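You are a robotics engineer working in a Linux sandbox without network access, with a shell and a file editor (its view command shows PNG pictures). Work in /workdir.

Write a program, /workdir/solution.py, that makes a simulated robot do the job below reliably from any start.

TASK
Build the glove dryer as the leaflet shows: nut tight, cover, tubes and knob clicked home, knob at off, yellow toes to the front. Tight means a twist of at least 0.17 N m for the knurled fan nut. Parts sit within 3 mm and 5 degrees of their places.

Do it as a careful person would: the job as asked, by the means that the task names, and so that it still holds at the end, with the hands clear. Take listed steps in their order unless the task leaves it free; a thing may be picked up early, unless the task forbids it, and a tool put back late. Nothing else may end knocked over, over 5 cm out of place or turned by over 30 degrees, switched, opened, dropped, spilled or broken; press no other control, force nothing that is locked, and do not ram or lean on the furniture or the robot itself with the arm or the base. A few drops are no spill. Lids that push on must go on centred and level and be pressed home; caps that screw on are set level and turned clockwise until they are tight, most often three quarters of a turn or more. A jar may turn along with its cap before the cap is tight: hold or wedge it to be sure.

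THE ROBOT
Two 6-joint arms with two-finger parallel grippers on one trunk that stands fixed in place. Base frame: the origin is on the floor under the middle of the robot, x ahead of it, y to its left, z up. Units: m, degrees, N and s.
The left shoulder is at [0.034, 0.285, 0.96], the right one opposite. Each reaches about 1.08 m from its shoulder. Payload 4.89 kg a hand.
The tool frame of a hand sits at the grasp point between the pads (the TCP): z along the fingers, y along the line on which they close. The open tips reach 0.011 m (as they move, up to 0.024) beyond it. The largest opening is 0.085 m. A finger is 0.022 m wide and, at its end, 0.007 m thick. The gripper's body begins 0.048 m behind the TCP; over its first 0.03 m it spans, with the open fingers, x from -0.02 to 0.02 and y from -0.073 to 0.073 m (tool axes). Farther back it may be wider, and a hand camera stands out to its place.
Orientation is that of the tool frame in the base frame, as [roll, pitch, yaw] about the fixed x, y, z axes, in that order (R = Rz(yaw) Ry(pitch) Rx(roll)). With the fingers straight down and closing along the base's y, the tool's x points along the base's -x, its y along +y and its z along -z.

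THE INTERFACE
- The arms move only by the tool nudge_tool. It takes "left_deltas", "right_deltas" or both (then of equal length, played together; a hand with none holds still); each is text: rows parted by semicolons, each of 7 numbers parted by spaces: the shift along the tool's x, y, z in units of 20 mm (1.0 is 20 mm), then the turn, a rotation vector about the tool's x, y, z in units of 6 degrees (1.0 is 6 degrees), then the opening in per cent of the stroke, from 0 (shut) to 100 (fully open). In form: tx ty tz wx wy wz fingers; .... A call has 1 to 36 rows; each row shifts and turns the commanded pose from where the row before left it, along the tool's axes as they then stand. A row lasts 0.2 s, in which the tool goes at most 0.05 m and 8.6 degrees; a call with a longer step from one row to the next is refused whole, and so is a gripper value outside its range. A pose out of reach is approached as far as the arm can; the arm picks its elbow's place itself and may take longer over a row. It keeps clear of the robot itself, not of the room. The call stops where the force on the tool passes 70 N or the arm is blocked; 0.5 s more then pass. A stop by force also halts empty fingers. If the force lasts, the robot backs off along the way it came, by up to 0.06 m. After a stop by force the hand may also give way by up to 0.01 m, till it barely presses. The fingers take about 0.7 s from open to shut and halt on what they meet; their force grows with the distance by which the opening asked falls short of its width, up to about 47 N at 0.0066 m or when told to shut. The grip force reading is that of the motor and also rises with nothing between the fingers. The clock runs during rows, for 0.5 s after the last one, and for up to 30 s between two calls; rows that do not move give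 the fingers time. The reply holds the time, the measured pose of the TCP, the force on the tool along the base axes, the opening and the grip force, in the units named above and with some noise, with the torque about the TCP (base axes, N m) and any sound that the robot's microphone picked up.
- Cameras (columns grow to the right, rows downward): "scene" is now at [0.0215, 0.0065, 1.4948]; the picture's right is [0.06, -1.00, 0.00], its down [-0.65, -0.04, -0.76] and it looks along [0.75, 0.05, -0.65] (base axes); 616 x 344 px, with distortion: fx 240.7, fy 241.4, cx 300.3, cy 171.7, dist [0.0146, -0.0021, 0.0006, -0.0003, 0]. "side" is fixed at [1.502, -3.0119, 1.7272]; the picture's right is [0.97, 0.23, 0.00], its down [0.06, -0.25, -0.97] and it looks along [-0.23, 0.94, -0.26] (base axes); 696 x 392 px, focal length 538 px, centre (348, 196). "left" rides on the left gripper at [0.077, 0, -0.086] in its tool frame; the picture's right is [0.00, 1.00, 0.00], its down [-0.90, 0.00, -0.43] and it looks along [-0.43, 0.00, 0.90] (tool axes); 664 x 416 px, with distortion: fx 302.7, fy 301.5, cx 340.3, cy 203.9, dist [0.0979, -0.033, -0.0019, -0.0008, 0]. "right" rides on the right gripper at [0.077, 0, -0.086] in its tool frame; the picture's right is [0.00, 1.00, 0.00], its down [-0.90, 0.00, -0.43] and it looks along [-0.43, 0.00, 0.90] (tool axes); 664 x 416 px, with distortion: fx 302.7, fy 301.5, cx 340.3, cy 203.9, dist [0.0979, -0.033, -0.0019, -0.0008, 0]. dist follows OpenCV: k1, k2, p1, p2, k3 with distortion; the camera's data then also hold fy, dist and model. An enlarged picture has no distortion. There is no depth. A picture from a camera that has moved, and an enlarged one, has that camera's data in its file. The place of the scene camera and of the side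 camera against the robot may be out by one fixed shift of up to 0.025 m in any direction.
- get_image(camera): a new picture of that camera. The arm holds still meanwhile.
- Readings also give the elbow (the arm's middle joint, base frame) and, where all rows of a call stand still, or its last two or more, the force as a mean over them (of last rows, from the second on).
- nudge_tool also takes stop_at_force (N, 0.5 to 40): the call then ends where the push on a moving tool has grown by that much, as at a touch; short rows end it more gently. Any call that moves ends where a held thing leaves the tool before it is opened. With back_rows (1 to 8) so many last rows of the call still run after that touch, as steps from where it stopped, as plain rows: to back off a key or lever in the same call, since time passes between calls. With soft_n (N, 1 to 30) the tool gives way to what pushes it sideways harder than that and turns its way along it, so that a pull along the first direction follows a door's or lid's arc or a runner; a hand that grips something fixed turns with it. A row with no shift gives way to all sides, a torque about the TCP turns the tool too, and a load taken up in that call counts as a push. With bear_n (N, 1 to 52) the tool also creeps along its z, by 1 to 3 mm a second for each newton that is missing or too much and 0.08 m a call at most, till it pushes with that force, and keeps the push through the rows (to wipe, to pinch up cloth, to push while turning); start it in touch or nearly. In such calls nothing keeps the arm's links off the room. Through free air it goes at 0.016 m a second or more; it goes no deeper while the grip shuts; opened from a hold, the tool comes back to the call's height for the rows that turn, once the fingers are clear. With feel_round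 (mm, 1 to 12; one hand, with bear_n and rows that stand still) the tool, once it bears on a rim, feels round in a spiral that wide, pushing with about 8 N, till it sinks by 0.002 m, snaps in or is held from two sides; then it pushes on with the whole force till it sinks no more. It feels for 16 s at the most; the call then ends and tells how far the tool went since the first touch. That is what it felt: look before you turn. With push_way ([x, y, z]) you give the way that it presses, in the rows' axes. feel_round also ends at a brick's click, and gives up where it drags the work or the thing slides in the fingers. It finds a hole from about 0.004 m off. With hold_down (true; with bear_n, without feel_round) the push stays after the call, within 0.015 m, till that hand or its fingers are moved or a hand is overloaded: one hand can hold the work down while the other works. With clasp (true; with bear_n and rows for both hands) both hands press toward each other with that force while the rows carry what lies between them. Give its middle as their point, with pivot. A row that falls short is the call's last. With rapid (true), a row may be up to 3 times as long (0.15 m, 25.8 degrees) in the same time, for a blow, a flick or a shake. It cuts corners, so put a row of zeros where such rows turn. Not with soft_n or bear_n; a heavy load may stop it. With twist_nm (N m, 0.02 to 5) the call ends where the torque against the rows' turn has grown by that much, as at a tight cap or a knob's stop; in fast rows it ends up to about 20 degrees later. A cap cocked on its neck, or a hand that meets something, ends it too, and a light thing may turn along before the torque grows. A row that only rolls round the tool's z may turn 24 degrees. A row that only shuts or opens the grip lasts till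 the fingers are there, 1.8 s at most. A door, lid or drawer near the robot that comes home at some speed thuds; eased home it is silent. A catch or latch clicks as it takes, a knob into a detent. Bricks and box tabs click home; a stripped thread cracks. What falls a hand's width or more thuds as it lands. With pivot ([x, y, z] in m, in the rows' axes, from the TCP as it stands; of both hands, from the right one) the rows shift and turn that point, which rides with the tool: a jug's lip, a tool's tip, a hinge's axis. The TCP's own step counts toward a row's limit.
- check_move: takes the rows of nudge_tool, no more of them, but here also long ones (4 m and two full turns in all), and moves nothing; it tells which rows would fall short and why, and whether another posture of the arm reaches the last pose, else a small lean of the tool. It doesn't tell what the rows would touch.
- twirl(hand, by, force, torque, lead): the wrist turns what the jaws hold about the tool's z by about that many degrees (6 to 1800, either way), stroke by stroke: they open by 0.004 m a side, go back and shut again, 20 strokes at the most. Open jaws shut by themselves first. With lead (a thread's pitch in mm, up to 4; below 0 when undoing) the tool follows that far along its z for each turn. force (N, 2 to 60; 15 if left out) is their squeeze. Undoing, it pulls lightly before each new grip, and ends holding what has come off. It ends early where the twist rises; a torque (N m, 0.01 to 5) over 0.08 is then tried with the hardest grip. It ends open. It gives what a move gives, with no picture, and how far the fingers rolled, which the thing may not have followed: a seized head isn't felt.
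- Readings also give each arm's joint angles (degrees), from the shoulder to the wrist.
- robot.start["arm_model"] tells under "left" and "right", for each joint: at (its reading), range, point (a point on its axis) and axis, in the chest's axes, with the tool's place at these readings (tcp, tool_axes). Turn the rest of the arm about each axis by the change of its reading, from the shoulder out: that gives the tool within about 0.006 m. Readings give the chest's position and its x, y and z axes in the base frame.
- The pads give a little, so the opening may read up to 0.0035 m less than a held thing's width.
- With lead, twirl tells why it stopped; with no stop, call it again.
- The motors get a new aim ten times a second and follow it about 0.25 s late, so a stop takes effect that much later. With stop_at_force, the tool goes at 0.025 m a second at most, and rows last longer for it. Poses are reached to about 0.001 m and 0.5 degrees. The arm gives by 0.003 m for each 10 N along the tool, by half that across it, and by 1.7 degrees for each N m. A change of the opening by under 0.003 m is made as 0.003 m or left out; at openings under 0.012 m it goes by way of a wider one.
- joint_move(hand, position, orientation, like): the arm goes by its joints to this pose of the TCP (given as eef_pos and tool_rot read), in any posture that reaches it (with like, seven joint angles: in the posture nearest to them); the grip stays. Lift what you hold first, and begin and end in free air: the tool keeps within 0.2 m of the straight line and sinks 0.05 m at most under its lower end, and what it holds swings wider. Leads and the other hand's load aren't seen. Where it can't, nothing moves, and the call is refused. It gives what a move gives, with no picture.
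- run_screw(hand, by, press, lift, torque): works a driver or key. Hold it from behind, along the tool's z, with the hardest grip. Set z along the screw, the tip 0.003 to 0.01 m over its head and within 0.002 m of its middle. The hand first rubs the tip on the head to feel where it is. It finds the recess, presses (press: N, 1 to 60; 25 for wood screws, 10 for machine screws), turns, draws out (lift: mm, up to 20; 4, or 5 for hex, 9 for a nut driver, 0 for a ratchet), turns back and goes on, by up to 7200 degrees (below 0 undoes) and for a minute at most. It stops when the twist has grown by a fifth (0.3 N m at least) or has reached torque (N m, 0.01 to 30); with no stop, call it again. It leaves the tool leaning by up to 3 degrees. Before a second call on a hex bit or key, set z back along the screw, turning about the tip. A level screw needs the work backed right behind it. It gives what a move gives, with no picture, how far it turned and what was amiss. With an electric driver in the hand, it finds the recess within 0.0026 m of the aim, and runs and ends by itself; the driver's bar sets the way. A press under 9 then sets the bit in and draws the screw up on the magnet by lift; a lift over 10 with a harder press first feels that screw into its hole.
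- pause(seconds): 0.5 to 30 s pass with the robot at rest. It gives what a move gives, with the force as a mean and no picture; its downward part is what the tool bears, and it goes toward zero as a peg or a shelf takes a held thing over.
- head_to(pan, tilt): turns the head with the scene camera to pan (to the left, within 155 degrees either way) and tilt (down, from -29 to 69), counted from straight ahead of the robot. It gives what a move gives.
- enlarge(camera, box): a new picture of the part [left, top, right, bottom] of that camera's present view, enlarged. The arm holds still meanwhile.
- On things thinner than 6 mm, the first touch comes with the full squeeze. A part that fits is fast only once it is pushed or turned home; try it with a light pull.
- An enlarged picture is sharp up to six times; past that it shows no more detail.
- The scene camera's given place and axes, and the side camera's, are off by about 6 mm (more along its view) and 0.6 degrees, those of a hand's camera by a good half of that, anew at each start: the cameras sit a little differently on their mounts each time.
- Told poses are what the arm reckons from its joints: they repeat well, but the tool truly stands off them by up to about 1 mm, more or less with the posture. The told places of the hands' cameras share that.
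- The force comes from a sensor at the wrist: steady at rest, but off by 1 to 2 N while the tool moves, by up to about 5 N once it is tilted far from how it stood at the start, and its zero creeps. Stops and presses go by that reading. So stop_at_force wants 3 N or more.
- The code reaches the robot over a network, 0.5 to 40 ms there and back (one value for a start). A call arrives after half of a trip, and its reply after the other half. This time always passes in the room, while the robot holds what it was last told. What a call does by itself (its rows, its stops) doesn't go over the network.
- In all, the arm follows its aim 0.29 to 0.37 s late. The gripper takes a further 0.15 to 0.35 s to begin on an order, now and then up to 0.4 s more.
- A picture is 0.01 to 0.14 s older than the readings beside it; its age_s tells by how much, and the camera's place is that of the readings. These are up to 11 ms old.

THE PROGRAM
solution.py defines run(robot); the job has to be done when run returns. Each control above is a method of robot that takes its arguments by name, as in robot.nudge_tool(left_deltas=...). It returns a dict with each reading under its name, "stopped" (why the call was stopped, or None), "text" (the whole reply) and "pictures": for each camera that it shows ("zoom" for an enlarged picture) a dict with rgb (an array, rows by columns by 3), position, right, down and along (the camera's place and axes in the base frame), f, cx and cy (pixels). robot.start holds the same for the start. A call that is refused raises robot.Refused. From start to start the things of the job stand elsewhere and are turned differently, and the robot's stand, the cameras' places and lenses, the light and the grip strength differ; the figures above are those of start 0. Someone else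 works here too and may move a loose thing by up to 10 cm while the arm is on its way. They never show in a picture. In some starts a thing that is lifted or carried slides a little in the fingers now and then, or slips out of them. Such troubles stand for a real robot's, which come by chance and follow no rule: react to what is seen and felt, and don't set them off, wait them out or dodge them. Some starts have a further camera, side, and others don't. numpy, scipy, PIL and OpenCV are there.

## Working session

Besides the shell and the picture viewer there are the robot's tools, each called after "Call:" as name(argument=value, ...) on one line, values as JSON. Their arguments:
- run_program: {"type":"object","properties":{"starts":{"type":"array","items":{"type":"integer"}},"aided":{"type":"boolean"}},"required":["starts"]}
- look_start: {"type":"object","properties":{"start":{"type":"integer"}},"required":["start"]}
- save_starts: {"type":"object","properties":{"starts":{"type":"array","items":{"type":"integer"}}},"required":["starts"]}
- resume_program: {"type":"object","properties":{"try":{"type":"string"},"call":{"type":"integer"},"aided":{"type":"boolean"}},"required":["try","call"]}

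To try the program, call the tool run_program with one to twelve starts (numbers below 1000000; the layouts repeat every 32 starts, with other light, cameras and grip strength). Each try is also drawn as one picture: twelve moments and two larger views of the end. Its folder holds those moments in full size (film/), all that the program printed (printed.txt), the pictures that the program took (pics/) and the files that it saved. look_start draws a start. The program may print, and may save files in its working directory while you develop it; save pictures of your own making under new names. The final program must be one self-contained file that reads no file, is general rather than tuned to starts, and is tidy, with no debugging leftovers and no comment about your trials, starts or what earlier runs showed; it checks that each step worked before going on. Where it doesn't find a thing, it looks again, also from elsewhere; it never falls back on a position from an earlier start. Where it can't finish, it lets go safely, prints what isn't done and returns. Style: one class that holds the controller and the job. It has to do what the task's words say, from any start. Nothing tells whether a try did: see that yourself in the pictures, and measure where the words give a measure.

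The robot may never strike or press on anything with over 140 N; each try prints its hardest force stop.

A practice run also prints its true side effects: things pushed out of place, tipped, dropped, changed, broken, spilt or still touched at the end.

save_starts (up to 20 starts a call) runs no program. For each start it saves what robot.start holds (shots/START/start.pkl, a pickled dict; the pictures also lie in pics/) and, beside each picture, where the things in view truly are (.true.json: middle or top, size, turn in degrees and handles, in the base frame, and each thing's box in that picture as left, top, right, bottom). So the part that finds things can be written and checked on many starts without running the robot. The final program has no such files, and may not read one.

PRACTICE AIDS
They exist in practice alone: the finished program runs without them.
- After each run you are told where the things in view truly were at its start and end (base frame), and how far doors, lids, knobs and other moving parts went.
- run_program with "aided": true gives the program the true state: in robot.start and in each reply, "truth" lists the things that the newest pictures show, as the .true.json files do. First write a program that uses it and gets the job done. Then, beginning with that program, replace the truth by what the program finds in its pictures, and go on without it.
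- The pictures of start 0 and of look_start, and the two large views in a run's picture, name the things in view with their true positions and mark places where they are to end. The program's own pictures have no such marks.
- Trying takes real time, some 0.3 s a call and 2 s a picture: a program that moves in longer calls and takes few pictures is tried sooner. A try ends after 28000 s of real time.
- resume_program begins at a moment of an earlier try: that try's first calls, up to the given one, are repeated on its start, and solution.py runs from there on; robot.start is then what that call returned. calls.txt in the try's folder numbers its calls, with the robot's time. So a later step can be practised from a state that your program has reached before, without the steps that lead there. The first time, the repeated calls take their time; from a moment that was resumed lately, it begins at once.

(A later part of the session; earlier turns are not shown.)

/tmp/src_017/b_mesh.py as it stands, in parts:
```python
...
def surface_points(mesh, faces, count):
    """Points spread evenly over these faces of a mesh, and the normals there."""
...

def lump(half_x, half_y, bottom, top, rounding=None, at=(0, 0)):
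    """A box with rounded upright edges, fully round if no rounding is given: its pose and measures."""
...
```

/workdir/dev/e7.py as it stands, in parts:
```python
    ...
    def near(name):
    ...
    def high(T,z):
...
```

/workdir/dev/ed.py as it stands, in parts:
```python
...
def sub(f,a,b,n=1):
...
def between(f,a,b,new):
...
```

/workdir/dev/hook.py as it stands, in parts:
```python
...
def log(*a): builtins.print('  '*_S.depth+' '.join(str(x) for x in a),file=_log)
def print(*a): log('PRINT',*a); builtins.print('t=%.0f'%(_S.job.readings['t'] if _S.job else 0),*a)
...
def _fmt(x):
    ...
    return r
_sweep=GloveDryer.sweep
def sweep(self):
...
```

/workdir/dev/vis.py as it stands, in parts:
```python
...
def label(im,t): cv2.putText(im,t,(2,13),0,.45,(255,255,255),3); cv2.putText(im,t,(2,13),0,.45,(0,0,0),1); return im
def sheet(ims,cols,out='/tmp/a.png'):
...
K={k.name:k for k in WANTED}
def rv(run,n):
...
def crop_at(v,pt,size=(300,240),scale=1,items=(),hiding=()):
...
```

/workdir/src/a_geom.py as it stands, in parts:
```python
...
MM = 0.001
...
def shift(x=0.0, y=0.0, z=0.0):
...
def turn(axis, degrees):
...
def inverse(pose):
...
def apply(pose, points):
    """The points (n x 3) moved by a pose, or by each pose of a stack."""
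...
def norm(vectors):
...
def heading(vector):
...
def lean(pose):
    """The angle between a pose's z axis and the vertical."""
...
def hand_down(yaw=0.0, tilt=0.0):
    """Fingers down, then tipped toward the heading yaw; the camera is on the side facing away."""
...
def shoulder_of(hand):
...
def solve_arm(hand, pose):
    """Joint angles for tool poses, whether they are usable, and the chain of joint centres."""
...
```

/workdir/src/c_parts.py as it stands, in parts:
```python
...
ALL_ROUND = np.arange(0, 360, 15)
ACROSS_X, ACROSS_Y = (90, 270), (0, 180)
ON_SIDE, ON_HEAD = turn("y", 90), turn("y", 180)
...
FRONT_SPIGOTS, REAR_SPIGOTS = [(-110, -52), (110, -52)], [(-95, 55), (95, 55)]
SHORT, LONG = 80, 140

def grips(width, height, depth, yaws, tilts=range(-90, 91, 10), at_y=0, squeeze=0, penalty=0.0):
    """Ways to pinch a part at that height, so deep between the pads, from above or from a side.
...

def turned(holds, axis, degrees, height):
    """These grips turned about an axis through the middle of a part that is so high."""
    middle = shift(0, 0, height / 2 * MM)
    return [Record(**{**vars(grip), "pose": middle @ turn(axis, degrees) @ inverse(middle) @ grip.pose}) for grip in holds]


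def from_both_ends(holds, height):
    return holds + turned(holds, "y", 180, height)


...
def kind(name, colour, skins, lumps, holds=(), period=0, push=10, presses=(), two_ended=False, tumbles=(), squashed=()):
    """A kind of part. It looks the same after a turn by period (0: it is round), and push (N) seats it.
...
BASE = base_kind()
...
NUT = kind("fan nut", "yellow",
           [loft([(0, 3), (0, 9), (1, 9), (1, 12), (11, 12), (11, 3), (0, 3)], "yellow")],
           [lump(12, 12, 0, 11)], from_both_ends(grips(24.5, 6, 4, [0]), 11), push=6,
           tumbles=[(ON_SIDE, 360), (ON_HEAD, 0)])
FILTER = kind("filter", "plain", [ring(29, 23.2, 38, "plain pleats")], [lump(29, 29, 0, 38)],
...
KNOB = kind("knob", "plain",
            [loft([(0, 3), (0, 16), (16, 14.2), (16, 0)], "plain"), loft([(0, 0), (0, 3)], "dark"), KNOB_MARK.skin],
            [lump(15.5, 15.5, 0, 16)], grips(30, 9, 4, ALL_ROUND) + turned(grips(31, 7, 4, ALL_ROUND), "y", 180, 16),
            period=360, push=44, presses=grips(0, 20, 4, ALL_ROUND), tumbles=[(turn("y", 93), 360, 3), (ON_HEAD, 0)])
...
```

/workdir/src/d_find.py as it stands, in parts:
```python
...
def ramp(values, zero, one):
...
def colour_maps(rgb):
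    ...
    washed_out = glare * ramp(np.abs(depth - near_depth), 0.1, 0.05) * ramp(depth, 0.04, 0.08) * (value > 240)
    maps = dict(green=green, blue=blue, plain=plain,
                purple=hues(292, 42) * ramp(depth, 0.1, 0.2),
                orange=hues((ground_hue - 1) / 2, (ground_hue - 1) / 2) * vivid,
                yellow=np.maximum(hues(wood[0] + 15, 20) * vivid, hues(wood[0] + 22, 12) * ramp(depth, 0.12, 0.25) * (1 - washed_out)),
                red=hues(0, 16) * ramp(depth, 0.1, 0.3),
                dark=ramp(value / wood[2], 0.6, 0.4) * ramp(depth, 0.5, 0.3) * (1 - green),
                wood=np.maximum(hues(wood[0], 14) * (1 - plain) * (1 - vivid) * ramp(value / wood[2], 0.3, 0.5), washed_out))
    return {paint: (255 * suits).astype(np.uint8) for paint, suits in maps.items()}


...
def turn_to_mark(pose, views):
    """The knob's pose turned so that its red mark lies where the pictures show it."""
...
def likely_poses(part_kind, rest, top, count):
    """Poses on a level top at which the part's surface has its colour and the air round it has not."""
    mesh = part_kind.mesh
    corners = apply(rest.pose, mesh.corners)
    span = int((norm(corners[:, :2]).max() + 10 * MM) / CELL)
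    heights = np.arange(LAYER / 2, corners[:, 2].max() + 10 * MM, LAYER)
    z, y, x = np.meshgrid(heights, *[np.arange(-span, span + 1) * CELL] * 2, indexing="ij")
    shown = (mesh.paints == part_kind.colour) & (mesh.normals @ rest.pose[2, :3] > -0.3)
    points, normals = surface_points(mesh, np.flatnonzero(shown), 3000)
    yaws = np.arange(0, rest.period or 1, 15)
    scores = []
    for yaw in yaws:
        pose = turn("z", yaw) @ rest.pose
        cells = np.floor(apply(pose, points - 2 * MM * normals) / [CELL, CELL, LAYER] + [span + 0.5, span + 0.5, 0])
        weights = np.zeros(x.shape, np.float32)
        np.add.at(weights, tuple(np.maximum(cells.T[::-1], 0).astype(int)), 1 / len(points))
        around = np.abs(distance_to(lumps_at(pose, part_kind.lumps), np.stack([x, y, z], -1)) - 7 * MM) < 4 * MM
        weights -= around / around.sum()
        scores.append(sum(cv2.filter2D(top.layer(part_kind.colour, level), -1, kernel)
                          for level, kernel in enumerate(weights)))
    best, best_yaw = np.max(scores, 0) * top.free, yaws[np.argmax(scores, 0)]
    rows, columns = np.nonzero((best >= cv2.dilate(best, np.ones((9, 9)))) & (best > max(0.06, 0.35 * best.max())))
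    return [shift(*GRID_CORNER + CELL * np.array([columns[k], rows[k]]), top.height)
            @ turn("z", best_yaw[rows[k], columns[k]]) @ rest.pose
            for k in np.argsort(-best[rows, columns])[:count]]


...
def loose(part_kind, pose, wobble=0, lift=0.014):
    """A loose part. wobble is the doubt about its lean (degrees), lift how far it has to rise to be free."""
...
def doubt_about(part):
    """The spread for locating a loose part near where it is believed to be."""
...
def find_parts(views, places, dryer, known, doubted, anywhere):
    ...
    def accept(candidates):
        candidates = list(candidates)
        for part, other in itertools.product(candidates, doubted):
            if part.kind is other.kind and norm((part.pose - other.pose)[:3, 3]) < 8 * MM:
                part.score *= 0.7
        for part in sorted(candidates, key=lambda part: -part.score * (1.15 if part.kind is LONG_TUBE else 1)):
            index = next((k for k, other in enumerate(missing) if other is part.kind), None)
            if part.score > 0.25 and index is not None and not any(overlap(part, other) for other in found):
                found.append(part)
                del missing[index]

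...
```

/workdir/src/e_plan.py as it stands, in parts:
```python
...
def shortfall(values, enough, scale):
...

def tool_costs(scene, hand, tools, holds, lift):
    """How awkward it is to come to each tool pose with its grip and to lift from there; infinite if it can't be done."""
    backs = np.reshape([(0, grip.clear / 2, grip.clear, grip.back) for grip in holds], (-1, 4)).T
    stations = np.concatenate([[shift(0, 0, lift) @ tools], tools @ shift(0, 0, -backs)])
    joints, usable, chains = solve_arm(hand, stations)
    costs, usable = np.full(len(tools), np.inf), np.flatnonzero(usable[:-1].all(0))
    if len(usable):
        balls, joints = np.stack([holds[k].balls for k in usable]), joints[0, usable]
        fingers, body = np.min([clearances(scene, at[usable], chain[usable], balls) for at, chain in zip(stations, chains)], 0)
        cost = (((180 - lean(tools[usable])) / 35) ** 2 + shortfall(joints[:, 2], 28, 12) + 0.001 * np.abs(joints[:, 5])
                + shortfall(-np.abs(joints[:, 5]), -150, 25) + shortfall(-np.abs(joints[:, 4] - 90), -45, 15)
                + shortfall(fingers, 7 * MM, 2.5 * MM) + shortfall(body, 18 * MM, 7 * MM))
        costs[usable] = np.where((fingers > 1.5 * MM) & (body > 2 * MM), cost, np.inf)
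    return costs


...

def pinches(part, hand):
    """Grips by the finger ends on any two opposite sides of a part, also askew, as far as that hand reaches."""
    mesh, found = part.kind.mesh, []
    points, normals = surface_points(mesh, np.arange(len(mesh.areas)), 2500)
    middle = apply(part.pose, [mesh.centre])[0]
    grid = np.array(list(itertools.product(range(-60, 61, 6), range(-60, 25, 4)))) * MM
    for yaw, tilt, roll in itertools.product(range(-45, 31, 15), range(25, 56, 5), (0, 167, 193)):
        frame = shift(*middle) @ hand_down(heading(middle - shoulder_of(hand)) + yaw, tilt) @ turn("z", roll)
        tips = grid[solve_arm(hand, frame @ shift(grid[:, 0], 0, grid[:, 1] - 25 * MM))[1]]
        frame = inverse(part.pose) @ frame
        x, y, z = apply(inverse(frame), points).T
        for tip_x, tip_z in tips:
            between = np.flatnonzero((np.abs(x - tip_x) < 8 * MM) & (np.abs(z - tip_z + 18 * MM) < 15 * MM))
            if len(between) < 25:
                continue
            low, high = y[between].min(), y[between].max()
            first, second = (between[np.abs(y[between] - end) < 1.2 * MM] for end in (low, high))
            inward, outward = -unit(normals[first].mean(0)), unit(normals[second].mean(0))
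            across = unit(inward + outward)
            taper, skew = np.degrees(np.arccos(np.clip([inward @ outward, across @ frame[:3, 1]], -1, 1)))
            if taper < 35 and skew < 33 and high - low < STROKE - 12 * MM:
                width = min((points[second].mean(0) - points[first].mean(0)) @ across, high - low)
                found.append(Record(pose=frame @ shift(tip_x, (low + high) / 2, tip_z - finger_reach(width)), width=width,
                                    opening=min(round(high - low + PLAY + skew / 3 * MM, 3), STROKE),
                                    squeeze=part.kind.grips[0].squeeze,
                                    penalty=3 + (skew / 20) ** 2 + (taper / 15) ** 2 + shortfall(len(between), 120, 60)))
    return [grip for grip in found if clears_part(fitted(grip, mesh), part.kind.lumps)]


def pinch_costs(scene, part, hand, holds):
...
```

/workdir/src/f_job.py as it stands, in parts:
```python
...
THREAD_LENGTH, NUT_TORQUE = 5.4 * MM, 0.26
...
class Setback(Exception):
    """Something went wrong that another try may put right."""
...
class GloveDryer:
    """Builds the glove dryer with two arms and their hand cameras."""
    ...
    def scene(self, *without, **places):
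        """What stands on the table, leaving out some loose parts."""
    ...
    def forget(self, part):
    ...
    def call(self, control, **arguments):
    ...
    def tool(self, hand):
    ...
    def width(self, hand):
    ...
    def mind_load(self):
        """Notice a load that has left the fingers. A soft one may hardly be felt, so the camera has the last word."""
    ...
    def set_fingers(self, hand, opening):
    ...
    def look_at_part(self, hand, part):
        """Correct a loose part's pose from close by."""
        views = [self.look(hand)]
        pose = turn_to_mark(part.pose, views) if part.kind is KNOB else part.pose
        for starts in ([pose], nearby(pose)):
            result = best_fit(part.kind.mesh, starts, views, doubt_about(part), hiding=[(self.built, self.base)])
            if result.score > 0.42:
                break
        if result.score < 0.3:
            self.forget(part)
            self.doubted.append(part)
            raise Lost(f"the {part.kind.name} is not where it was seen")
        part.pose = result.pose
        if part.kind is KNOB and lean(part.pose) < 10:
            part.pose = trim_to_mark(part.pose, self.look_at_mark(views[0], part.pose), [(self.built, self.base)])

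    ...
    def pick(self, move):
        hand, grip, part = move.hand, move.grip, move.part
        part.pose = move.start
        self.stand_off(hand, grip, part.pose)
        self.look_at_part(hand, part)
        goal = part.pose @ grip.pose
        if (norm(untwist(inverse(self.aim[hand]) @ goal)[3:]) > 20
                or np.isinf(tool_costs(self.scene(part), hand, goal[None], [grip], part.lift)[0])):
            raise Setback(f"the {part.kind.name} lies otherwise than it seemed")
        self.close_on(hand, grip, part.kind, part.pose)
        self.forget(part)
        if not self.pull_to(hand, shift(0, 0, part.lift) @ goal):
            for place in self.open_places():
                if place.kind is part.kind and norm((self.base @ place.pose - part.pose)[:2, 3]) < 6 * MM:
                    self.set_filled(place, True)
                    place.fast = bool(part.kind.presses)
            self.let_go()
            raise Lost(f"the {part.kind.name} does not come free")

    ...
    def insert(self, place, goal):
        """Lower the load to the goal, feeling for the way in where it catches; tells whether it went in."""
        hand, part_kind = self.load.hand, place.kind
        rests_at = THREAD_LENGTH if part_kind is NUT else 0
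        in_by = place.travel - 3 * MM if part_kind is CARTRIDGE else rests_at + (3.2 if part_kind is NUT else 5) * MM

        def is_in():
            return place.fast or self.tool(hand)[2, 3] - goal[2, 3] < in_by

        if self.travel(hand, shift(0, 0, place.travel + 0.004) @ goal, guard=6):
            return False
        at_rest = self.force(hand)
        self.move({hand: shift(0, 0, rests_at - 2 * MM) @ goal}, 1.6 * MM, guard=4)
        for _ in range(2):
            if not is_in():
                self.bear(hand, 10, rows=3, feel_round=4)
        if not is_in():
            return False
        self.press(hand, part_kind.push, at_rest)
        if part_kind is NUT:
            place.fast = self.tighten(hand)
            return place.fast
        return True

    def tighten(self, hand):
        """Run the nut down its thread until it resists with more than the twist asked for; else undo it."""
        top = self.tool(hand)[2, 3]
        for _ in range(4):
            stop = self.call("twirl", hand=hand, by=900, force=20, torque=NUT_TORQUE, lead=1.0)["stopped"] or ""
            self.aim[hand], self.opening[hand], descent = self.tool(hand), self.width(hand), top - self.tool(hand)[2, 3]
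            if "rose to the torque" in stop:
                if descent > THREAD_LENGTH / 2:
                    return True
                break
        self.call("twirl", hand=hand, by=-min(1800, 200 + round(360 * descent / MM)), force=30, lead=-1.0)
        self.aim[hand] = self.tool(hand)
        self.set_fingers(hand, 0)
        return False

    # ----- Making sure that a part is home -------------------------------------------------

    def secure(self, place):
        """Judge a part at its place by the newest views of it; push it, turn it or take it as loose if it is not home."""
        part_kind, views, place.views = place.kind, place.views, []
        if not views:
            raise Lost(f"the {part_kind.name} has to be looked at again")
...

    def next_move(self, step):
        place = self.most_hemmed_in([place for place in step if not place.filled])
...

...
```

```bash
cd /workdir && cat > /tmp/p.py <<'EOF'
exec(open('/workdir/dev/ed.py').read())
sub(P,'''def tool_costs(scene, hand, tools, holds, lift):
    """How awkward it is to come to each tool pose with its grip and to lift from there; infinite if it can't be done."""
''','''def tool_costs(scene, hand, tools, holds, lift, slack=0.0):
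    """How awkward it is to come to each tool pose with its grip and to lift from there.

    The cost is infinite where the arm does not reach, or where the hand lacks more room than slack.
    """
''')
sub(P,'''        cost = (((180 - lean(tools[usable])) / 35) ** 2 + shortfall(joints[:, 2], 28, 12) + 0.001 * np.abs(joints[:, 5])
                + shortfall(-np.abs(joints[:, 5]), -150, 25) + shortfall(-np.abs(joints[:, 4] - 90), -45, 15)
                + shortfall(fingers, 7 * MM, 2.5 * MM) + shortfall(body, 18 * MM, 7 * MM))
        costs[usable] = np.where((fingers > 1.5 * MM) & (body > 2 * MM), cost, np.inf)
''','''        elbow, bend, roll = joints[:, 2], np.abs(joints[:, 4] - 90), np.abs(joints[:, 5])
        cost = (((180 - lean(tools[usable])) / 35) ** 2 + shortfall(elbow, 28, 12) + shortfall(elbow, 12, 3)
                + 0.001 * roll + shortfall(-roll, -150, 25) + shortfall(-bend, -45, 15)
                + shortfall(fingers, 7 * MM, 2.5 * MM) + shortfall(body, 18 * MM, 7 * MM))
        costs[usable] = np.where((fingers + slack > 1.5 * MM) & (body + slack > 2 * MM), cost, np.inf)
''')
between(P,'def pinches(part, hand):','        frame = inverse(part.pose) @ frame\n','''def lattice(*axes):
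    return np.array(list(itertools.product(*axes)), float)


def pinches(part, hand, near=None):
    """Grips by the finger ends on any two opposite sides of a part, also askew, as far as that hand reaches.

    They are sought coarsely all round, or finely near one of them.
    """
    mesh, found = part.kind.mesh, []
    points, normals = surface_points(mesh, np.arange(len(mesh.areas)), 2500)
    middle = apply(part.pose, [mesh.centre])[0]
    if near:
        ways = near.way + lattice((-7, 0, 7), (-3, -1, 2), (-9, 0, 9))
        grid = near.tip + lattice(range(-6, 7, 3), range(-4, 5, 2)) * MM
    else:
        ways = lattice(range(-45, 31, 15), range(25, 56, 5), (0, 167, 193))
        grid = lattice(range(-60, 61, 6), range(-60, 25, 4)) * MM
    for yaw, tilt, roll in ways:
        frame = shift(*middle) @ hand_down(heading(middle - shoulder_of(hand)) + yaw, tilt) @ turn("z", roll)
        tips = grid[solve_arm(hand, frame @ shift(grid[:, 0], 0, grid[:, 1] - 25 * MM))[1]]
''')
EOF
cat dev/ed.py; python3 /tmp/p.py; sed -n '/^def lattice/,/^def raised/p' src/e_plan.py
```

```text
import re
def sub(f,a,b,n=1):
    s=open(f).read(); assert s.count(a)>=1,(f,a); assert n==0 or s.count(a)==n,(f,a,s.count(a)); open(f,'w').write(s.replace(a,b))
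def between(f,a,b,new):
    s=open(f).read(); i=s.index(a); j=s.index(b,i+1); open(f,'w').write(s[:i]+new+s[j:])
A,Bm,C,D,P,J=['/workdir/src/%s.py'%x for x in('a_geom','b_mesh','c_parts','d_find','e_plan','f_job')]
def lattice(*axes):
    return np.array(list(itertools.product(*axes)), float)


def pinches(part, hand, near=None):
    """Grips by the finger ends on any two opposite sides of a part, also askew, as far as that hand reaches.

    They are sought coarsely all round, or finely near one of them.
    """
    mesh, found = part.kind.mesh, []
    points, normals = surface_points(mesh, np.arange(len(mesh.areas)), 2500)
    middle = apply(part.pose, [mesh.centre])[0]
    if near:
        ways = near.way + lattice((-7, 0, 7), (-3, -1, 2), (-9, 0, 9))
        grid = near.tip + lattice(range(-6, 7, 3), range(-4, 5, 2)) * MM
    else:
        ways = lattice(range(-45, 31, 15), range(25, 56, 5), (0, 167, 193))
        grid = lattice(range(-60, 61, 6), range(-60, 25, 4)) * MM
    for yaw, tilt, roll in ways:
        frame = shift(*middle) @ hand_down(heading(middle - shoulder_of(hand)) + yaw, tilt) @ turn("z", roll)
        tips = grid[solve_arm(hand, frame @ shift(grid[:, 0], 0, grid[:, 1] - 25 * MM))[1]]
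        frame = inverse(part.pose) @ frame
        x, y, z = apply(inverse(frame), points).T
        for tip_x, tip_z in tips:
            between = np.flatnonzero((np.abs(x - tip_x) < 8 * MM) & (np.abs(z - tip_z + 18 * MM) < 15 * MM))
            if len(between) < 25:
                continue
            low, high = y[between].min(), y[between].max()
            first, second = (between[np.abs(y[between] - end) < 1.2 * MM] for end in (low, high))
            inward, outward = -unit(normals[first].mean(0)), unit(normals[second].mean(0))
            across = unit(inward + outward)
            taper, skew = np.degrees(np.arccos(np.clip([inward @ outward, across @ frame[:3, 1]], -1, 1)))
            if taper < 35 and skew < 33 and high - low < STROKE - 12 * MM:
                width = min((points[second].mean(0) - points[first].mean(0)) @ across, high - low)
                found.append(Record(pose=frame @ shift(tip_x, (low + high) / 2, tip_z - finger_reach(width)), width=width,
                                    opening=min(round(high - low + PLAY + skew / 3 * MM, 3), STROKE),
                                    squeeze=part.kind.grips[0].squeeze,
                                    penalty=3 + (skew / 20) ** 2 + (taper / 15) ** 2 + shortfall(len(between), 120, 60)))
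    return [grip for grip in found if clears_part(fitted(grip, mesh), part.kind.lumps)]


def pinch_costs(scene, part, hand, holds):
    tools = part.pose @ np.reshape([grip.pose for grip in holds], (-1, 4, 4))
    return tool_costs(scene, hand, tools, holds, part.lift) + [grip.penalty for grip in holds]


def plan_fetch(scene, part):
    """A move that brings a part which is too far away for a proper grip to a nearer spot of the table."""
    ends, best = resting_places(scene, part.kind, rest_like(part.kind, part.pose), 4), Record(cost=np.inf)
    for hand in HANDS:
        holds = pinches(part, hand)
        efforts = pinch_costs(scene, part, hand, holds)
        for k in np.argsort(efforts)[:5]:
            costs = efforts[k] + tool_costs(scene, hand, ends @ holds[k].pose, [holds[k]] * len(ends), part.lift) + 2 * MOVE_COST
            if costs.min(initial=np.inf) < best.cost:
                best = Record(cost=costs.min(), effort=efforts[k], hand=hand, grip=holds[k], part=part,
                              start=part.pose, end=ends[np.argmin(costs)], place=None)
    return best


def raised(hand, pose, height, pull=0.0):
```

```bash
cd /workdir && cat > /tmp/p.py <<'EOF'
exec(open('/workdir/dev/ed.py').read())
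sub(P,'''                                    squeeze=part.kind.grips[0].squeeze,
''','''                                    squeeze=part.kind.grips[0].squeeze, way=(yaw, tilt, roll), tip=(tip_x, tip_z),
''')
sub(P,'''def pinch_costs(scene, part, hand, holds):
    tools = part.pose @ np.reshape([grip.pose for grip in holds], (-1, 4, 4))
    return tool_costs(scene, hand, tools, holds, part.lift) + [grip.penalty for grip in holds]
''','''def pinch_costs(scene, part, hand, holds, slack=0.0):
    tools = part.pose @ np.reshape([grip.pose for grip in holds], (-1, 4, 4))
    return tool_costs(scene, hand, tools, holds, part.lift, slack) + [grip.penalty for grip in holds]


def good_pinches(scene, part, hand):
    """The finely sought pinches round those that nearly or really fit into the scene."""
    holds, seeds = pinches(part, hand), {}
    costs = pinch_costs(scene, part, hand, holds, 6 * MM)
    for k in np.argsort(costs)[:np.isfinite(costs).sum()]:
        seeds.setdefault(holds[k].way, holds[k])
    return [grip for seed in list(seeds.values())[:4] for grip in [seed, *pinches(part, hand, seed)]]
''')
sub(P,'''        holds = pinches(part, hand)
        efforts =''','''        holds = good_pinches(scene, part, hand)
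        efforts =''')
sub(J,"[grip], part.lift)[0])):","[grip], part.lift, 2.5 * MM)[0])):")
# the brass nut
sub(C,'''(11, 3), (0, 3)], "yellow")],
           [lump(12, 12, 0, 11)], from_both_ends(grips(24.5, 6, 4, [0]), 11), push=6,
           tumbles=[(ON_SIDE, 360), (ON_HEAD, 0)])''','''(11, 3), (0, 3)], "brass")],
           [lump(12, 12, 0, 11)], from_both_ends(grips(24.5, 6, 4, [0]), 11), push=6, tumbles=[(ON_SIDE, 180)])''')
sub(D,'''    return {paint: (255 * suits)''','''    maps["brass"] = np.maximum(maps["yellow"] + maps["orange"], ramp(rgb.min(-1), 190, 235)).clip(0, 1)
    return {paint: (255 * suits)''')
sub(D,'''shown = (mesh.paints == part_kind.colour) &''','''shown = np.isin(mesh.paints, (part_kind.colour, "brass")) &''')
sub(D,'''            if part.kind is other.kind and norm((part.pose - other.pose)[:3, 3]) < 8 * MM:''','''            if part.kind is other.kind and norm(apply(part.pose - other.pose, [part.kind.mesh.centre])[0]) < 8 * MM:''')
EOF
python3 /tmp/p.py; python3 dev/t_far.py 019_start171 130 018_start150 018_start154 018_start151 018_start135 018_start146 019_start187 019_start188 019_start177; python3 /tmp/v.py; grep -n "paints" src/b_mesh.py
```

```text
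019_start171 fan [ 1.   -0.09] r 1.001 now inf | right eff 8.1 pen 3.7 cost 13.7 w41/57 tilt 27 q [  14.  122.  104. -163.] tip [ 5. -1. 12.] | bare 8.1 t 4.0
019_start171 collar [1.08 0.41] r 1.019 now 5.7 | left eff 8.5 pen 3.1 cost 14.2 w47/62 tilt 29 q [ 23. 134.  90.  -1.] tip [5. 1. 4.] | bare 8.5 t 3.4
130 long tube [ 1.11 -0.26] r 1.058 now inf | inf | bare inf t 1.2
018_start150 long tube [ 1.05 -0.29] r 0.999 now 0.3 | inf | bare 3.6 t 3.8
018_start150 cartridge [ 1.06 -0.12] r 1.047 now 6.6 | right eff 5.4 pen 3.4 cost 11.1 w15/34 tilt 29 q [ 18. 127.  82. 161.] tip [-14.   0.  33.] | bare 5.4 t 2.5
018_start154 glove nozzle [1.04 0.03] r 1.052 now inf | left eff 5.6 pen 3.4 cost 12.1 w44/65 tilt 42 q [ 23. 145.  79. 163.] tip [-4. -8. 50.] | bare 5.6 t 4.0
018_start151 boot nozzle [ 1.1  -0.22] r 1.055 now inf | right eff 5.7 pen 3.4 cost 12.3 w49/73 tilt 44 q [ 20. 148.  90. 158.] tip [-7. -6. 41.] | bare 5.7 t 2.4
018_start135 boot nozzle [ 1.07 -0.18] r 1.041 now inf | right eff 5.3 pen 3.2 cost 11.3 w42/61 tilt 34 q [  20.  136.   90. -166.] tip [  3. -16.  39.] | bare 5.3 t 3.7
018_start135 long tube [1.04 0.16] r 1.011 now 0.7 | left eff 3.7 pen 3.0 cost 9.4 w35/50 tilt 29 q [ 28. 129.  82. -16.] tip [ 6. -3. 83.] | bare 3.7 t 6.3
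018_start146 boot nozzle [ 1.13 -0.3 ] r 1.074 now inf | right eff 10.8 pen 4.7 cost 17.6 w64/85 tilt 47 q [ 10. 146.  77.  -3.] tip [  5. -16.  50.] | bare 9.0 t 1.2
018_start146 collar [1.03 0.02] r 1.047 now 2.6 | left eff 6.0 pen 3.5 cost 12.1 w47/63 tilt 37 q [ 17. 139.  80. 162.] tip [ 6. -4.  6.] | bare 5.1 t 2.6
018_start146 cartridge [ 1.02 -0.14] r 1.001 now 2.0 | right eff 3.6 pen 3.1 cost 9.0 w15/31 tilt 22 q [ 24. 123.  90.   9.] tip [-0.  0. 29.] | bare 3.6 t 3.6
019_start187 boot nozzle [ 1.09 -0.35] r 1.037 now 2.8 | right eff 4.7 pen 3.3 cost 10.9 w44/65 tilt 37 q [ 23. 138.  75. 146.] tip [-2. -6. 34.] | bare 4.4 t 3.3
019_start188 collar [1.1  0.33] r 1.040 now 11.2 | left eff 18.5 pen 7.8 cost 26.9 w46/62 tilt 57 q [ 22. 152.  46. 137.] tip [-0. -0. 10.] | bare 9.2 t 2.0
019_start177 glove nozzle [1.04 0.06] r 1.039 now 2.3 | left eff 4.3 pen 3.0 cost 10.4 w43/60 tilt 37 q [ 24. 140.  75. -21.] tip [ 2. -4. 15.] | bare 4.3 t 5.0
019_start177 long tube [ 1.07 -0.36] r 1.013 now 0.7 | right eff 3.7 pen 3.0 cost 9.4 w35/50 tilt 29 q [ 27. 128.  86.  -8.] tip [ 6.  0. 96.] | bare 3.7 t 6.0
48 97 right [0.798, 0.086, 0.745] {'size': [0.025, 0.024, 0.011], 'yaw': -176.0, 'tilt': 0, 'foot_top_z': [0.74, 0.751]}
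    0.588480469418862 0.93969274 115 0.5636377023336169
81 142 left [0.798, 0.086, 0.745] {'size': [0.025, 0.024, 0.011], 'yaw': -176.0, 'tilt': 0, 'foot_top_z': [0.74, 0.751]}
    0.4158370862869959 1.0 102 0.4158370862869959
82 148 left [0.715, 0.052, 0.795] {'size': [0.025, 0.024, 0.011], 'yaw': 92.0, 'tilt': 90, 'foot_top_z': [0.779, 0.811]}
115 196 left [0.715, 0.048, 0.752] {'size': [0.025, 0.024, 0.011], 'yaw': 92.0, 'tilt': 90, 'foot_top_z': [0.735, 0.769]}
    0.7623848549080502 1.0 108 0.7623848549080502
116 202 left [0.685, 0.116, 0.793] {'size': [0.025, 0.024, 0.011], 'yaw': -127.0, 'tilt': 180, 'foot_top_z': [0.787, 0.798]}
117 210 right [0.685, 0.116, 0.745] {'size': [0.025, 0.024, 0.011], 'yaw': -126.0, 'tilt': 180, 'foot_top_z': [0.74, 0.751]}
    0.7312282062713829 0.90238476 115 0.6812629108842876
150 256 right [0.685, 0.116, 0.745] {'size': [0.025, 0.024, 0.011], 'yaw': -126.0, 'tilt': 180, 'foot_top_z': [0.74, 0.751]}
    0.7291792809882127 0.9251722 119 0.6909852863632343
19:    paints = paint.split()
24:        painted += [paints[band % len(paints)]] * (2 * sides)
45:    paints = np.concatenate([skin[1] for skin in skins])
48:    triangles, paints, normals = triangles[real], paints[real], normals[real]
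57:    return Record(skin=(triangles, paints), triangles=triangles, paints=paints, normals=normals,
60:                  lines=sharp | (paints[first] != paints[second]) | (first == second))
```

```bash
cd /workdir && cat > /tmp/p.py <<'EOF'
exec(open('/workdir/dev/ed.py').read())
sub(J,'''        if part_kind is NUT:
            place.fast = self.tighten(hand)
            return place.fast
        return True
''','''        if part_kind is not NUT:
            return True
        # The nut looks much the same either way up, but upside down it slides past the thread.
        if self.tool(hand)[2, 3] - goal[2, 3] < THREAD_LENGTH / 2:
            load, over = self.load, turn_about_middle("y", 180, 2 * NUT.mesh.centre[2] / MM)
            load.pose, load.origin, load.grip = load.pose @ over, load.origin @ over, moved_grip(over, load.grip)
            raise Setback("the fan nut is upside down")
        place.fast = self.tighten(hand)
        return place.fast
''')
between(J,'    def tighten(self, hand):','    # ----- Making sure','''    def tighten(self, hand):
        """Run the nut down its thread until it resists with more than the twist asked for; else undo it."""
        top, stop = self.tool(hand)[2, 3], ""
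        for _ in range(4):
            stop = stop or self.call("twirl", hand=hand, by=900, force=20, torque=NUT_TORQUE, lead=1.0)["stopped"] or ""
            self.aim[hand], self.opening[hand] = self.tool(hand), self.width(hand)
        if "rose to the torque" in stop and top - self.tool(hand)[2, 3] > 2 * MM:
            return True
        self.mind_load()
        for _ in range(2):
            stop = self.call("twirl", hand=hand, by=-1500, force=30, lead=-1.0)["stopped"]
            self.aim[hand] = self.tool(hand)
            if stop:
                break
        self.set_fingers(hand, 0)
        return False

''')
between(C,'def turned(holds','def from_both_ends','''def turn_about_middle(axis, degrees, height):
    """A turn about an axis through the middle of a part that is so high."""
    return shift(0, 0, height / 2 * MM) @ turn(axis, degrees) @ shift(0, 0, -height / 2 * MM)


def moved_grip(pose, grip):
    return Record(**{**vars(grip), "pose": pose @ grip.pose})


def turned_over(holds, height):
    return [moved_grip(turn_about_middle("y", 180, height), grip) for grip in holds]


''')
EOF
python3 /tmp/p.py; grep -n "turned(" src/*.py
```

```text
src/c_parts.py:92:    return holds + turned(holds, "y", 180, height)
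src/c_parts.py:182:            [lump(15.5, 15.5, 0, 16)], grips(30, 9, 4, ALL_ROUND) + turned(grips(31, 7, 4, ALL_ROUND), "y", 180, 16),
src/c_parts.py:204:            + grips(44, 16, 5, ALL_ROUND, penalty=1.0) + turned(grips(44, 50, 6, ACROSS_X + ACROSS_Y), "y", 180, 60),
```

```bash
cd /workdir && cat > /tmp/p.py <<'EOF'
exec(open('/workdir/dev/ed.py').read())
between(C,'def turn_about_middle','def from_both_ends','''def flip(height):
    """The turn that stands a part which is so high on its head."""
    return shift(0, 0, height * MM) @ ON_HEAD


def flipped(holds, height):
    return [Record(**{**vars(grip), "pose": flip(height) @ grip.pose}) for grip in holds]


''')
sub(C,'turned(holds, "y", 180, height)','flipped(holds, height)')
sub(C,'turned(grips(31, 7, 4, ALL_ROUND), "y", 180, 16)','flipped(grips(31, 7, 4, ALL_ROUND), 16)')
sub(C,'turned(grips(44, 50, 6, ACROSS_X + ACROSS_Y), "y", 180, 60)','flipped(grips(44, 50, 6, ACROSS_X + ACROSS_Y), 60)')
sub(C,'SHORT, LONG = 80, 140','SHORT, LONG, NUT_HEIGHT = 80, 140, 11')
sub(J,'''            load, over = self.load, turn_about_middle("y", 180, 2 * NUT.mesh.centre[2] / MM)
            load.pose, load.origin, load.grip = load.pose @ over, load.origin @ over, moved_grip(over, load.grip)
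''','''            load, over = self.load, flip(NUT_HEIGHT)
            load.pose, load.origin, load.grip = load.pose @ over, load.origin @ over, flipped([load.grip], NUT_HEIGHT)[0]
''')
sub(J,"place.fast = bool(part.kind.presses)","place.fast = self.tighten(hand) if part.kind is NUT else bool(part.kind.presses)")
EOF
python3 /tmp/p.py; grep -n "PRINT" -B6 runs/019_start168/log.txt | cut -c1-260 | head -30; python3 dev/scores.py 019 | tail -30
```

```text
134-  park(right)
135-    plan_route() = route(room 58 cost 0.61 ) 
136-    #101 t296  R13 <0.4199 -0.4499 1.1191 l180 h180> w38.9/38.5 g0 F[0 0 0]  
137-  plan_route() = route(room 40 cost 0.44 ) 
138-  #102 t299  L9 <0.6699 0.4046 0.8229 l150 h-166> w72.4/72.0 g0 F[ 0  0 -1]  
139-  look_at_part(left, [filter <0.7045 0.4147 0.7395 l0 h15>])
140:PRINT trying again, as the filter is not where it was seen
--
950-  find_at_place() = fit(sup 0.80 match 0.94 seen 811 vals [-0.8  0.3  1.3  0.   0.1  0.7  0.2] beside 0.9 above 1.3 lean 0.1 turned 0.7) 
951-    AT boot nozzle [161, 152, 156, 165, 160] est-true [-0.2  0.9  0.9] yaw 0.2
952-secure([boot nozzle <0.0950 0.0550 0.1930 l0 h0>])
953-  base [6] fit(sup 0.59 match 0.84 seen 969 vals [-0.1 -0.1  0.   0.  -0.   0.1  0. ]) est-true [ 0.1  0.5 -0.5] yaw -0.5
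954-  find_at_place() = fit(sup 0.81 match 0.91 seen 959 vals [-0.1 -0.   1.1 -0.2  0.  -0.4  0.3] beside 0.1 above 1.1 lean 0.2 turned -0.4) 
955-    AT boot nozzle [157, 153, 152, 154, 161, 156] est-true [0.4 1.4 0.6] yaw 0.2
956:PRINT the glove dryer is built
fan hand [0.63, 0.7, 0.7, 0.71, 0.73] 0.73 | see [] nan | at [0.79, 0.83, 0.85, 0.85] 0.855
fan nut hand [0.23, 0.53, 0.64, 0.67, 0.69] 0.72 | see [] nan | at [0.44, 0.49, 0.5, 0.52] 0.525
filter hand [0.52, 0.58, 0.68, 0.72, 0.72] 0.72 | see [] nan | at [0.71, 0.72, 0.72, 0.76] 0.78
cover hand [0.34, 0.38, 0.42, 0.43, 0.44] 0.44 | see [] nan | at [0.37, 0.44, 0.45, 0.46] 0.475
knob hand [0.45, 0.58, 0.59, 0.62, 0.66] 0.64 | see [] nan | at [0.64, 0.65, 0.65, 0.66] 0.67
cartridge hand [0.56, 0.59, 0.61, 0.62, 0.63] 0.625 | see [] nan | at [0.54, 0.55, 0.57, 0.6] 0.64
collar hand [0.01, 0.05, 0.29, 0.39, 0.39, 0.43, 0.44, 0.44, 0.45, 0.46, 0.48, 0.49, 0.49, 0.5, 0.51, 0.52] 0.53 | see [] nan | at [0.65, 0.66, 0.68, 0.69, 0.69, 0.69, 0.7, 0.7] 0.75
short tube hand [0.43, 0.44, 0.5, 0.52, 0.52] 0.61 | see [] nan | at [0.35, 0.46, 0.56, 0.56] 0.58
long tube hand [0.43, 0.46, 0.51, 0.53, 0.54] 0.63 | see [] nan | at [0.49, 0.51, 0.55, 0.56] 0.61
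glove nozzle hand [0.61, 0.62, 0.62, 0.65, 0.65] 0.69 | see [] nan | at [0.55, 0.56, 0.56, 0.58] 0.69
boot nozzle hand [0.36, 0.47, 0.5, 0.53, 0.55] 0.65 | see [] nan | at [0.46, 0.5, 0.53, 0.55] 0.7
numpy/_core/fromnumeric.py:3860: RuntimeWarning: Mean of empty slice.
  return _methods._mean(a, axis=axis, dtype=dtype,
numpy/_core/_methods.py:144: RuntimeWarning: invalid value encountered in scalar divide
  ret = ret.dtype.type(ret / rcount)
```

```bash
cd /workdir && python3 - <<'EOF'
exec(open('/workdir/dev/ed.py').read())
sub('/workdir/dev/hook.py',"_sweep=GloveDryer.sweep","""_best_fit=best_fit
def best_fit(*a,**k):
    r=_best_fit(*a,**k)
    if sys._getframe(1).f_code.co_name=='look_at_part': log('see',_fmt(a[2]),_fmt(r))
    return r
_sweep=GloveDryer.sweep""")
EOF
cat > dev/t_see.py <<'EOF'
# offline scores of the close looks before a grip: t_see.py RUN...
exec(open('/workdir/dev/vis.py').read())
import re
S={}; ims=[]
for run in sys.argv[1:]:
  for d in sorted(glob.glob('/workdir/runs/%s_start*'%run)):
    L=open(d+'/log.txt').read().split('\n'); calls={}
    for f in glob.glob(d+'/v/[0-9]*.pkl'): calls[pickle.load(open(f,'rb'))['call']]=int(f[-7:-4])
    c=0
    for l in L:
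        m=re.match(r' *#(\d+)',l)
        if m: c=int(m[1])
        m=re.match(r' *look_at_part\((\w+), \[([a-z ]+) <(\S+) (\S+)',l)
        if m and c+1 in calls:
            v=rv(d.split('/')[-1],calls[c+1]); k=K[m[2]]; pose=min((q for n,q in v.p['parts'] if n==k.name),key=lambda q:abs(q[0,3]-float(m[3]))+abs(q[1,3]-float(m[4])))
            if k is KNOB: pose=turn_to_mark(pose,[v])
            r=best_fit(k.mesh,[pose],[v],doubt_about(loose(k,pose)),hiding=[(BASE.mesh,v.p['base'])]); S.setdefault(k.name,[]).append(round(float(r.score),2))
            if r.score<.4: ims.append(label(crop_at(v,apply(pose,[k.mesh.centre])[0],(260,230),1,[(k.mesh,r.pose)]),'%s/%d s%.2f m%.2f'%(d[-3:],v.n,r.support,r.match)))
for k,s in S.items(): print(k,sorted(s)[:8],np.median(s))
if ims: sheet(ims[:20],5)
EOF
python3 dev/t_see.py 018 019
```

```text
boot nozzle [0.29, 0.42, 0.45, 0.5, 0.52, 0.57, 0.57, 0.58] 0.715
fan [0.73, 0.73, 0.77, 0.78, 0.78, 0.78, 0.79, 0.79] 0.82
fan nut [0.42, 0.53, 0.54, 0.56, 0.59, 0.61, 0.61, 0.62] 0.67
filter [0.16, 0.53, 0.56, 0.57, 0.58, 0.6, 0.62, 0.64] 0.69
cover [0.37, 0.46, 0.46, 0.49, 0.5, 0.5, 0.51, 0.51] 0.55
cartridge [0.41, 0.46, 0.47, 0.5, 0.57, 0.58, 0.64, 0.64] 0.665
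knob [0.56, 0.57, 0.58, 0.59, 0.6, 0.62, 0.63, 0.63] 0.63
collar [0.43, 0.43, 0.47, 0.48, 0.49, 0.55, 0.56, 0.56] 0.65
long tube [0.4, 0.4, 0.42, 0.42, 0.43, 0.44, 0.45, 0.45] 0.59
short tube [0.35, 0.36, 0.36, 0.44, 0.44, 0.45, 0.49, 0.5] 0.585
glove nozzle [0.36, 0.42, 0.48, 0.48, 0.48, 0.5, 0.51, 0.51] 0.6
```

View /tmp/a.png

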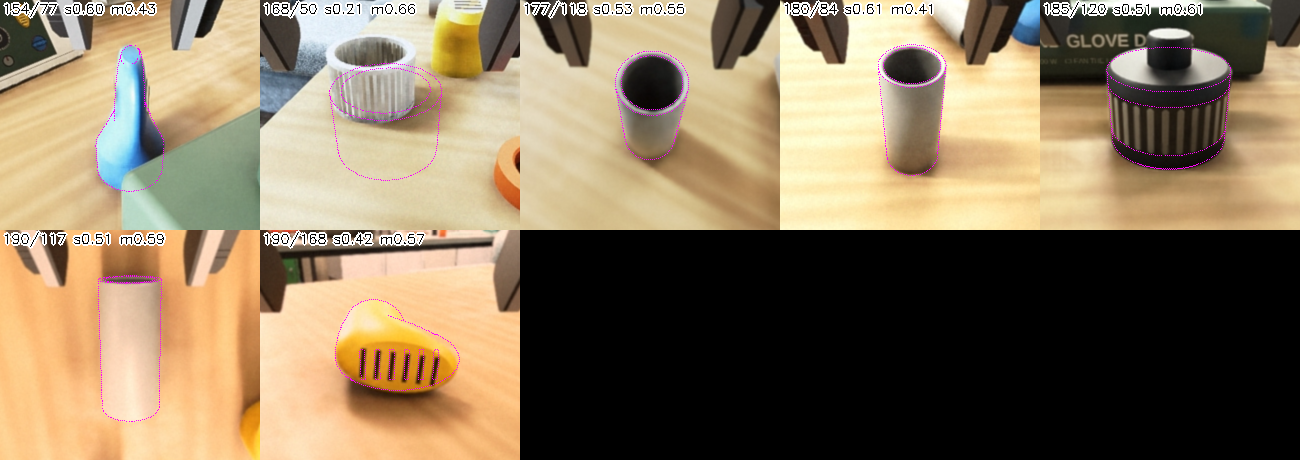

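```bash
cd /workdir && python3 - <<'EOF'
exec(open('/workdir/dev/ed.py').read())
sub(J,"        if result.score < 0.3:\n            self.forget(part)","        if result.score < 0.3 and result.support < 0.45:\n            self.forget(part)")
EOF
cat > dev/ev.sh <<'EOF'
#!/bin/bash
# ev.sh RUN_START : the events of a run: setbacks, surveys, and the moves of the part concerned after each
python3 - "$1" <<'PY'
import sys,re
L=open('/workdir/runs/%s/log.txt'%sys.argv[1]).read().split('\n'); name=None; left=0
sh=lambda s:re.sub(r'(?<![\d])0\.(\d\d\d)\d',r'.\1',s.strip())[:230]
for i,l in enumerate(L):
    if 'PRINT' in l:
        prev=[m for m in L[:i] if m.strip().startswith('#')][-1:]
        print(i+1,sh(l),'|',sh(prev[0])[:70] if prev else '',re.findall('heard.*',prev[0]) if prev else '')
        m=re.search(r'(?:the|no) (fan nut|fan|filter|cover|knob|cartridge|collar|short tube|long tube|glove nozzle|boot nozzle)',l); name=m and m[1]; left=1
    elif left and re.match(r' *base <',l): print('    ',re.findall('parts.*',l)[0])
    elif left and name and re.match(r' *\[%s <'%name,l): print('      ',sh(l))
    elif left and l.startswith('next_move'): print('    ',sh(l[l.index('MOVE'):]))
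    elif left and 'SEAT' in l: print('    ',sh(l)); left=0
PY
EOF
chmod +x dev/ev.sh; for s in 185 190 177 187 180; do echo "== $s"; dev/ev.sh 019_start$s; done
```

```text
== 185
242 PRINT trying again, as the cover slipped out of the fingers | #181 t384  R9 <.785 -.237 .959 l170 h-178> w0.0/0.0 g30 F[0 0 0]  STOP ['heard: thud']
     parts 15 of 15
       [cover <.742 -.261 .782 l179 h180>] 0.62 est-true [ -0.4  -0.7 -17.5] yaw 0.0
     MOVE(cover right <.742 -.261 .782 l179 h180> tool<.736 -.261 .776 l139 h-180> w66 -> <.684 -.029 .772 l90 h27> tool<.684 -.036 .778 l130 h-90> cost 13.1 table)
     parts 15 of 15
       [cover <.686 -.073 .772 l90 h92>] 0.46 est-true [-0.3 -0.8 -1.3] yaw 0.0
     MOVE(cover right <.686 -.073 .772 l90 h92> tool<.686 -.035 .778 l130 h-90> w66 -> <.918 -.185 .800 l0 h5> tool<.912 -.186 .838 l140 h-175> cost 6.5 site)
     SEAT cover True miss [0.4 0.3 0.6] tilt 40 fast True
565 PRINT trying again, as the collar slipped out of the fingers | #405 t674  R5 <.768 .032 .852 l180 h-150> w44.5/44.5 g0 F[ 0  1 -1]  S []
     parts 10 of 10
       [collar <.818 .372 .739 l0 h0>] 0.64 est-true [-0.4 -0.8 -0.4] yaw 0.0
       [collar <.799 .050 .739 l0 h0>] 0.63 est-true [-0.1 -1.1 -0.4] yaw 0.0
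     MOVE(collar right <.799 .050 .739 l0 h30> tool<.799 .050 .764 l170 h-150> w48 -> <.857 -.080 .800 l0 h20> tool<.856 -.080 .825 l170 h-160> cost 2.7 site)
     SEAT collar True miss [ 0.3  0.6 -0.6] tilt 11 fast False
1122 PRINT the glove dryer is built | #747 t1209  L5 <.479 .350 1.1192 l180 h-179> w84.6/85.0 g0 F[-1  0  0] []
== 190
512 PRINT trying again, as the long tube slipped out of the fingers | #300 t658  R10 <.700 .125 .900 l140 h-60> w0.0/0.0 g28 F[-1  1  1]  ST []
     parts 7 of 7
       [long tube <.764 .030 .756 l90 h-69>] 0.44 est-true [-0.5  0.  -1.2] yaw 0.0
     MOVE(long tube right <.764 .030 .756 l90 h-69> tool<.700 .136 .765 l130 h-59> w36 -> <.976 -.245 .811 l0 h9> tool<.968 -.246 .935 l140 h-171> cost 6.0 site)
     SEAT long tube True miss [ 0.8 -0.4  1.1] tilt 40 fast True
768 PRINT trying again, as the boot nozzle slipped out of the fingers | #467 t937  L2 <.760 .284 .958 l140 h117> w0.0/0.0 g28 F[-1 -1  0] []
     parts 2 of 2
       [boot nozzle <.757 -.461 .738 l0 h-94>] 0.76 est-true [-0.2 -0.4 -1.1] yaw -0.1
       [boot nozzle <.879 .227 .798 l180 h168>] 0.46 est-true [-0.4  0.7 -1.4] yaw 0.9
     MOVE(boot nozzle right <.757 -.461 .738 l0 h-94> tool<.735 -.459 .806 l160 h176> w41 -> <.946 -.058 .931 l0 h-81> tool<.924 -.061 .999 l160 h-171> cost 8.4 site) cpu 3.1
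     SEAT boot nozzle True miss [ 0.2 -0.1  0. ] tilt 20 fast False
956 PRINT the glove dryer is built | #614 t1137  L5 <.479 .379 1.1199 l180 h-165> w84.9/85.0 g0 F[-1 -1  0] []
== 177
415 PRINT trying again, as the collar slipped out of the fingers | #249 t558  L17 <.799 .216 .908 l180 h150> w43.5/44.5 g0 F[0 1 1]  STOP ['heard: thud']
     parts 9 of 9
       [collar <.813 .263 .739 l0 h-0>] 0.64 est-true [-0.2 -1.3 -0.9] yaw -0.0
     MOVE(collar right <.813 .263 .739 l0 h-120> tool<.811 .259 .765 l150 h60> w48 -> <.826 -.293 .800 l0 h-33> tool<.829 -.295 .826 l150 h147> cost 4.5 site)
     SEAT collar True miss [ 0.5 -0.8 -1.9] tilt 30 fast False
948 PRINT the glove dryer is built | #587 t1102  L5 <.480 .350 1.1191 l180 h-179> w84.8/85.0 g0 F[0 1 0] R5 []
== 187
333 PRINT trying again, as the collar slipped out of the fingers | #204 t473  L1 <.967 -.001 .836 l150 h-42> w45.6/44.5 g0 F[1 0 1] {'sto []
     parts 11 of 11
       [collar <.842 .225 .740 l0 h0>] 0.66 est-true [1.7 0.1 0.5] yaw 0.0
       [collar <.741 .153 .740 l0 h0>] 0.62 est-true [1.2 0.7 0.5] yaw 0.0
       [collar <.818 .532 .740 l0 h0>] 0.61 est-true [1.2 1.6 0.5] yaw 0.0
     MOVE(collar right <.741 .153 .740 l0 h30> tool<.740 .153 .765 l170 h-150> w48 -> <.930 -.189 .801 l0 h-13> tool<.929 -.189 .826 l170 h167> cost 2.7 site) cpu 1.5
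     SEAT collar True miss [ 0.6 -0.3 -1.3] tilt 11 fast False
854 PRINT the glove dryer is built | #525 t987  L5 <.480 .350 1.1197 l180 h-179> w84.8/85.0 g0 F[ 0 -1  0]  []
== 180
633 PRINT trying again, as the short tube slipped out of the fingers | #371 t794  L6 <.770 .174 .874 l140 h-150> w0.0/0.0 g2 F[ 0 -1  1]  STO []
     parts 5 of 5
       [short tube <.598 .298 .758 l90 h55>] 0.53 truth-
     MOVE(short tube left <.598 .298 .758 l90 h55> tool<.647 .339 .766 l130 h-141> w36 -> <.825 .024 .813 l0 h-19> tool<.817 .027 .877 l140 h161> cost 5.9 site)
     SEAT short tube True miss [0.4 0.1 0.1] tilt 41 fast True
883 PRINT the glove dryer is built | #548 t1031  L5 <.480 .350 1.1195 l180 h-179> w84.8/85.0 g0 F[1 0 0] R5 []
```

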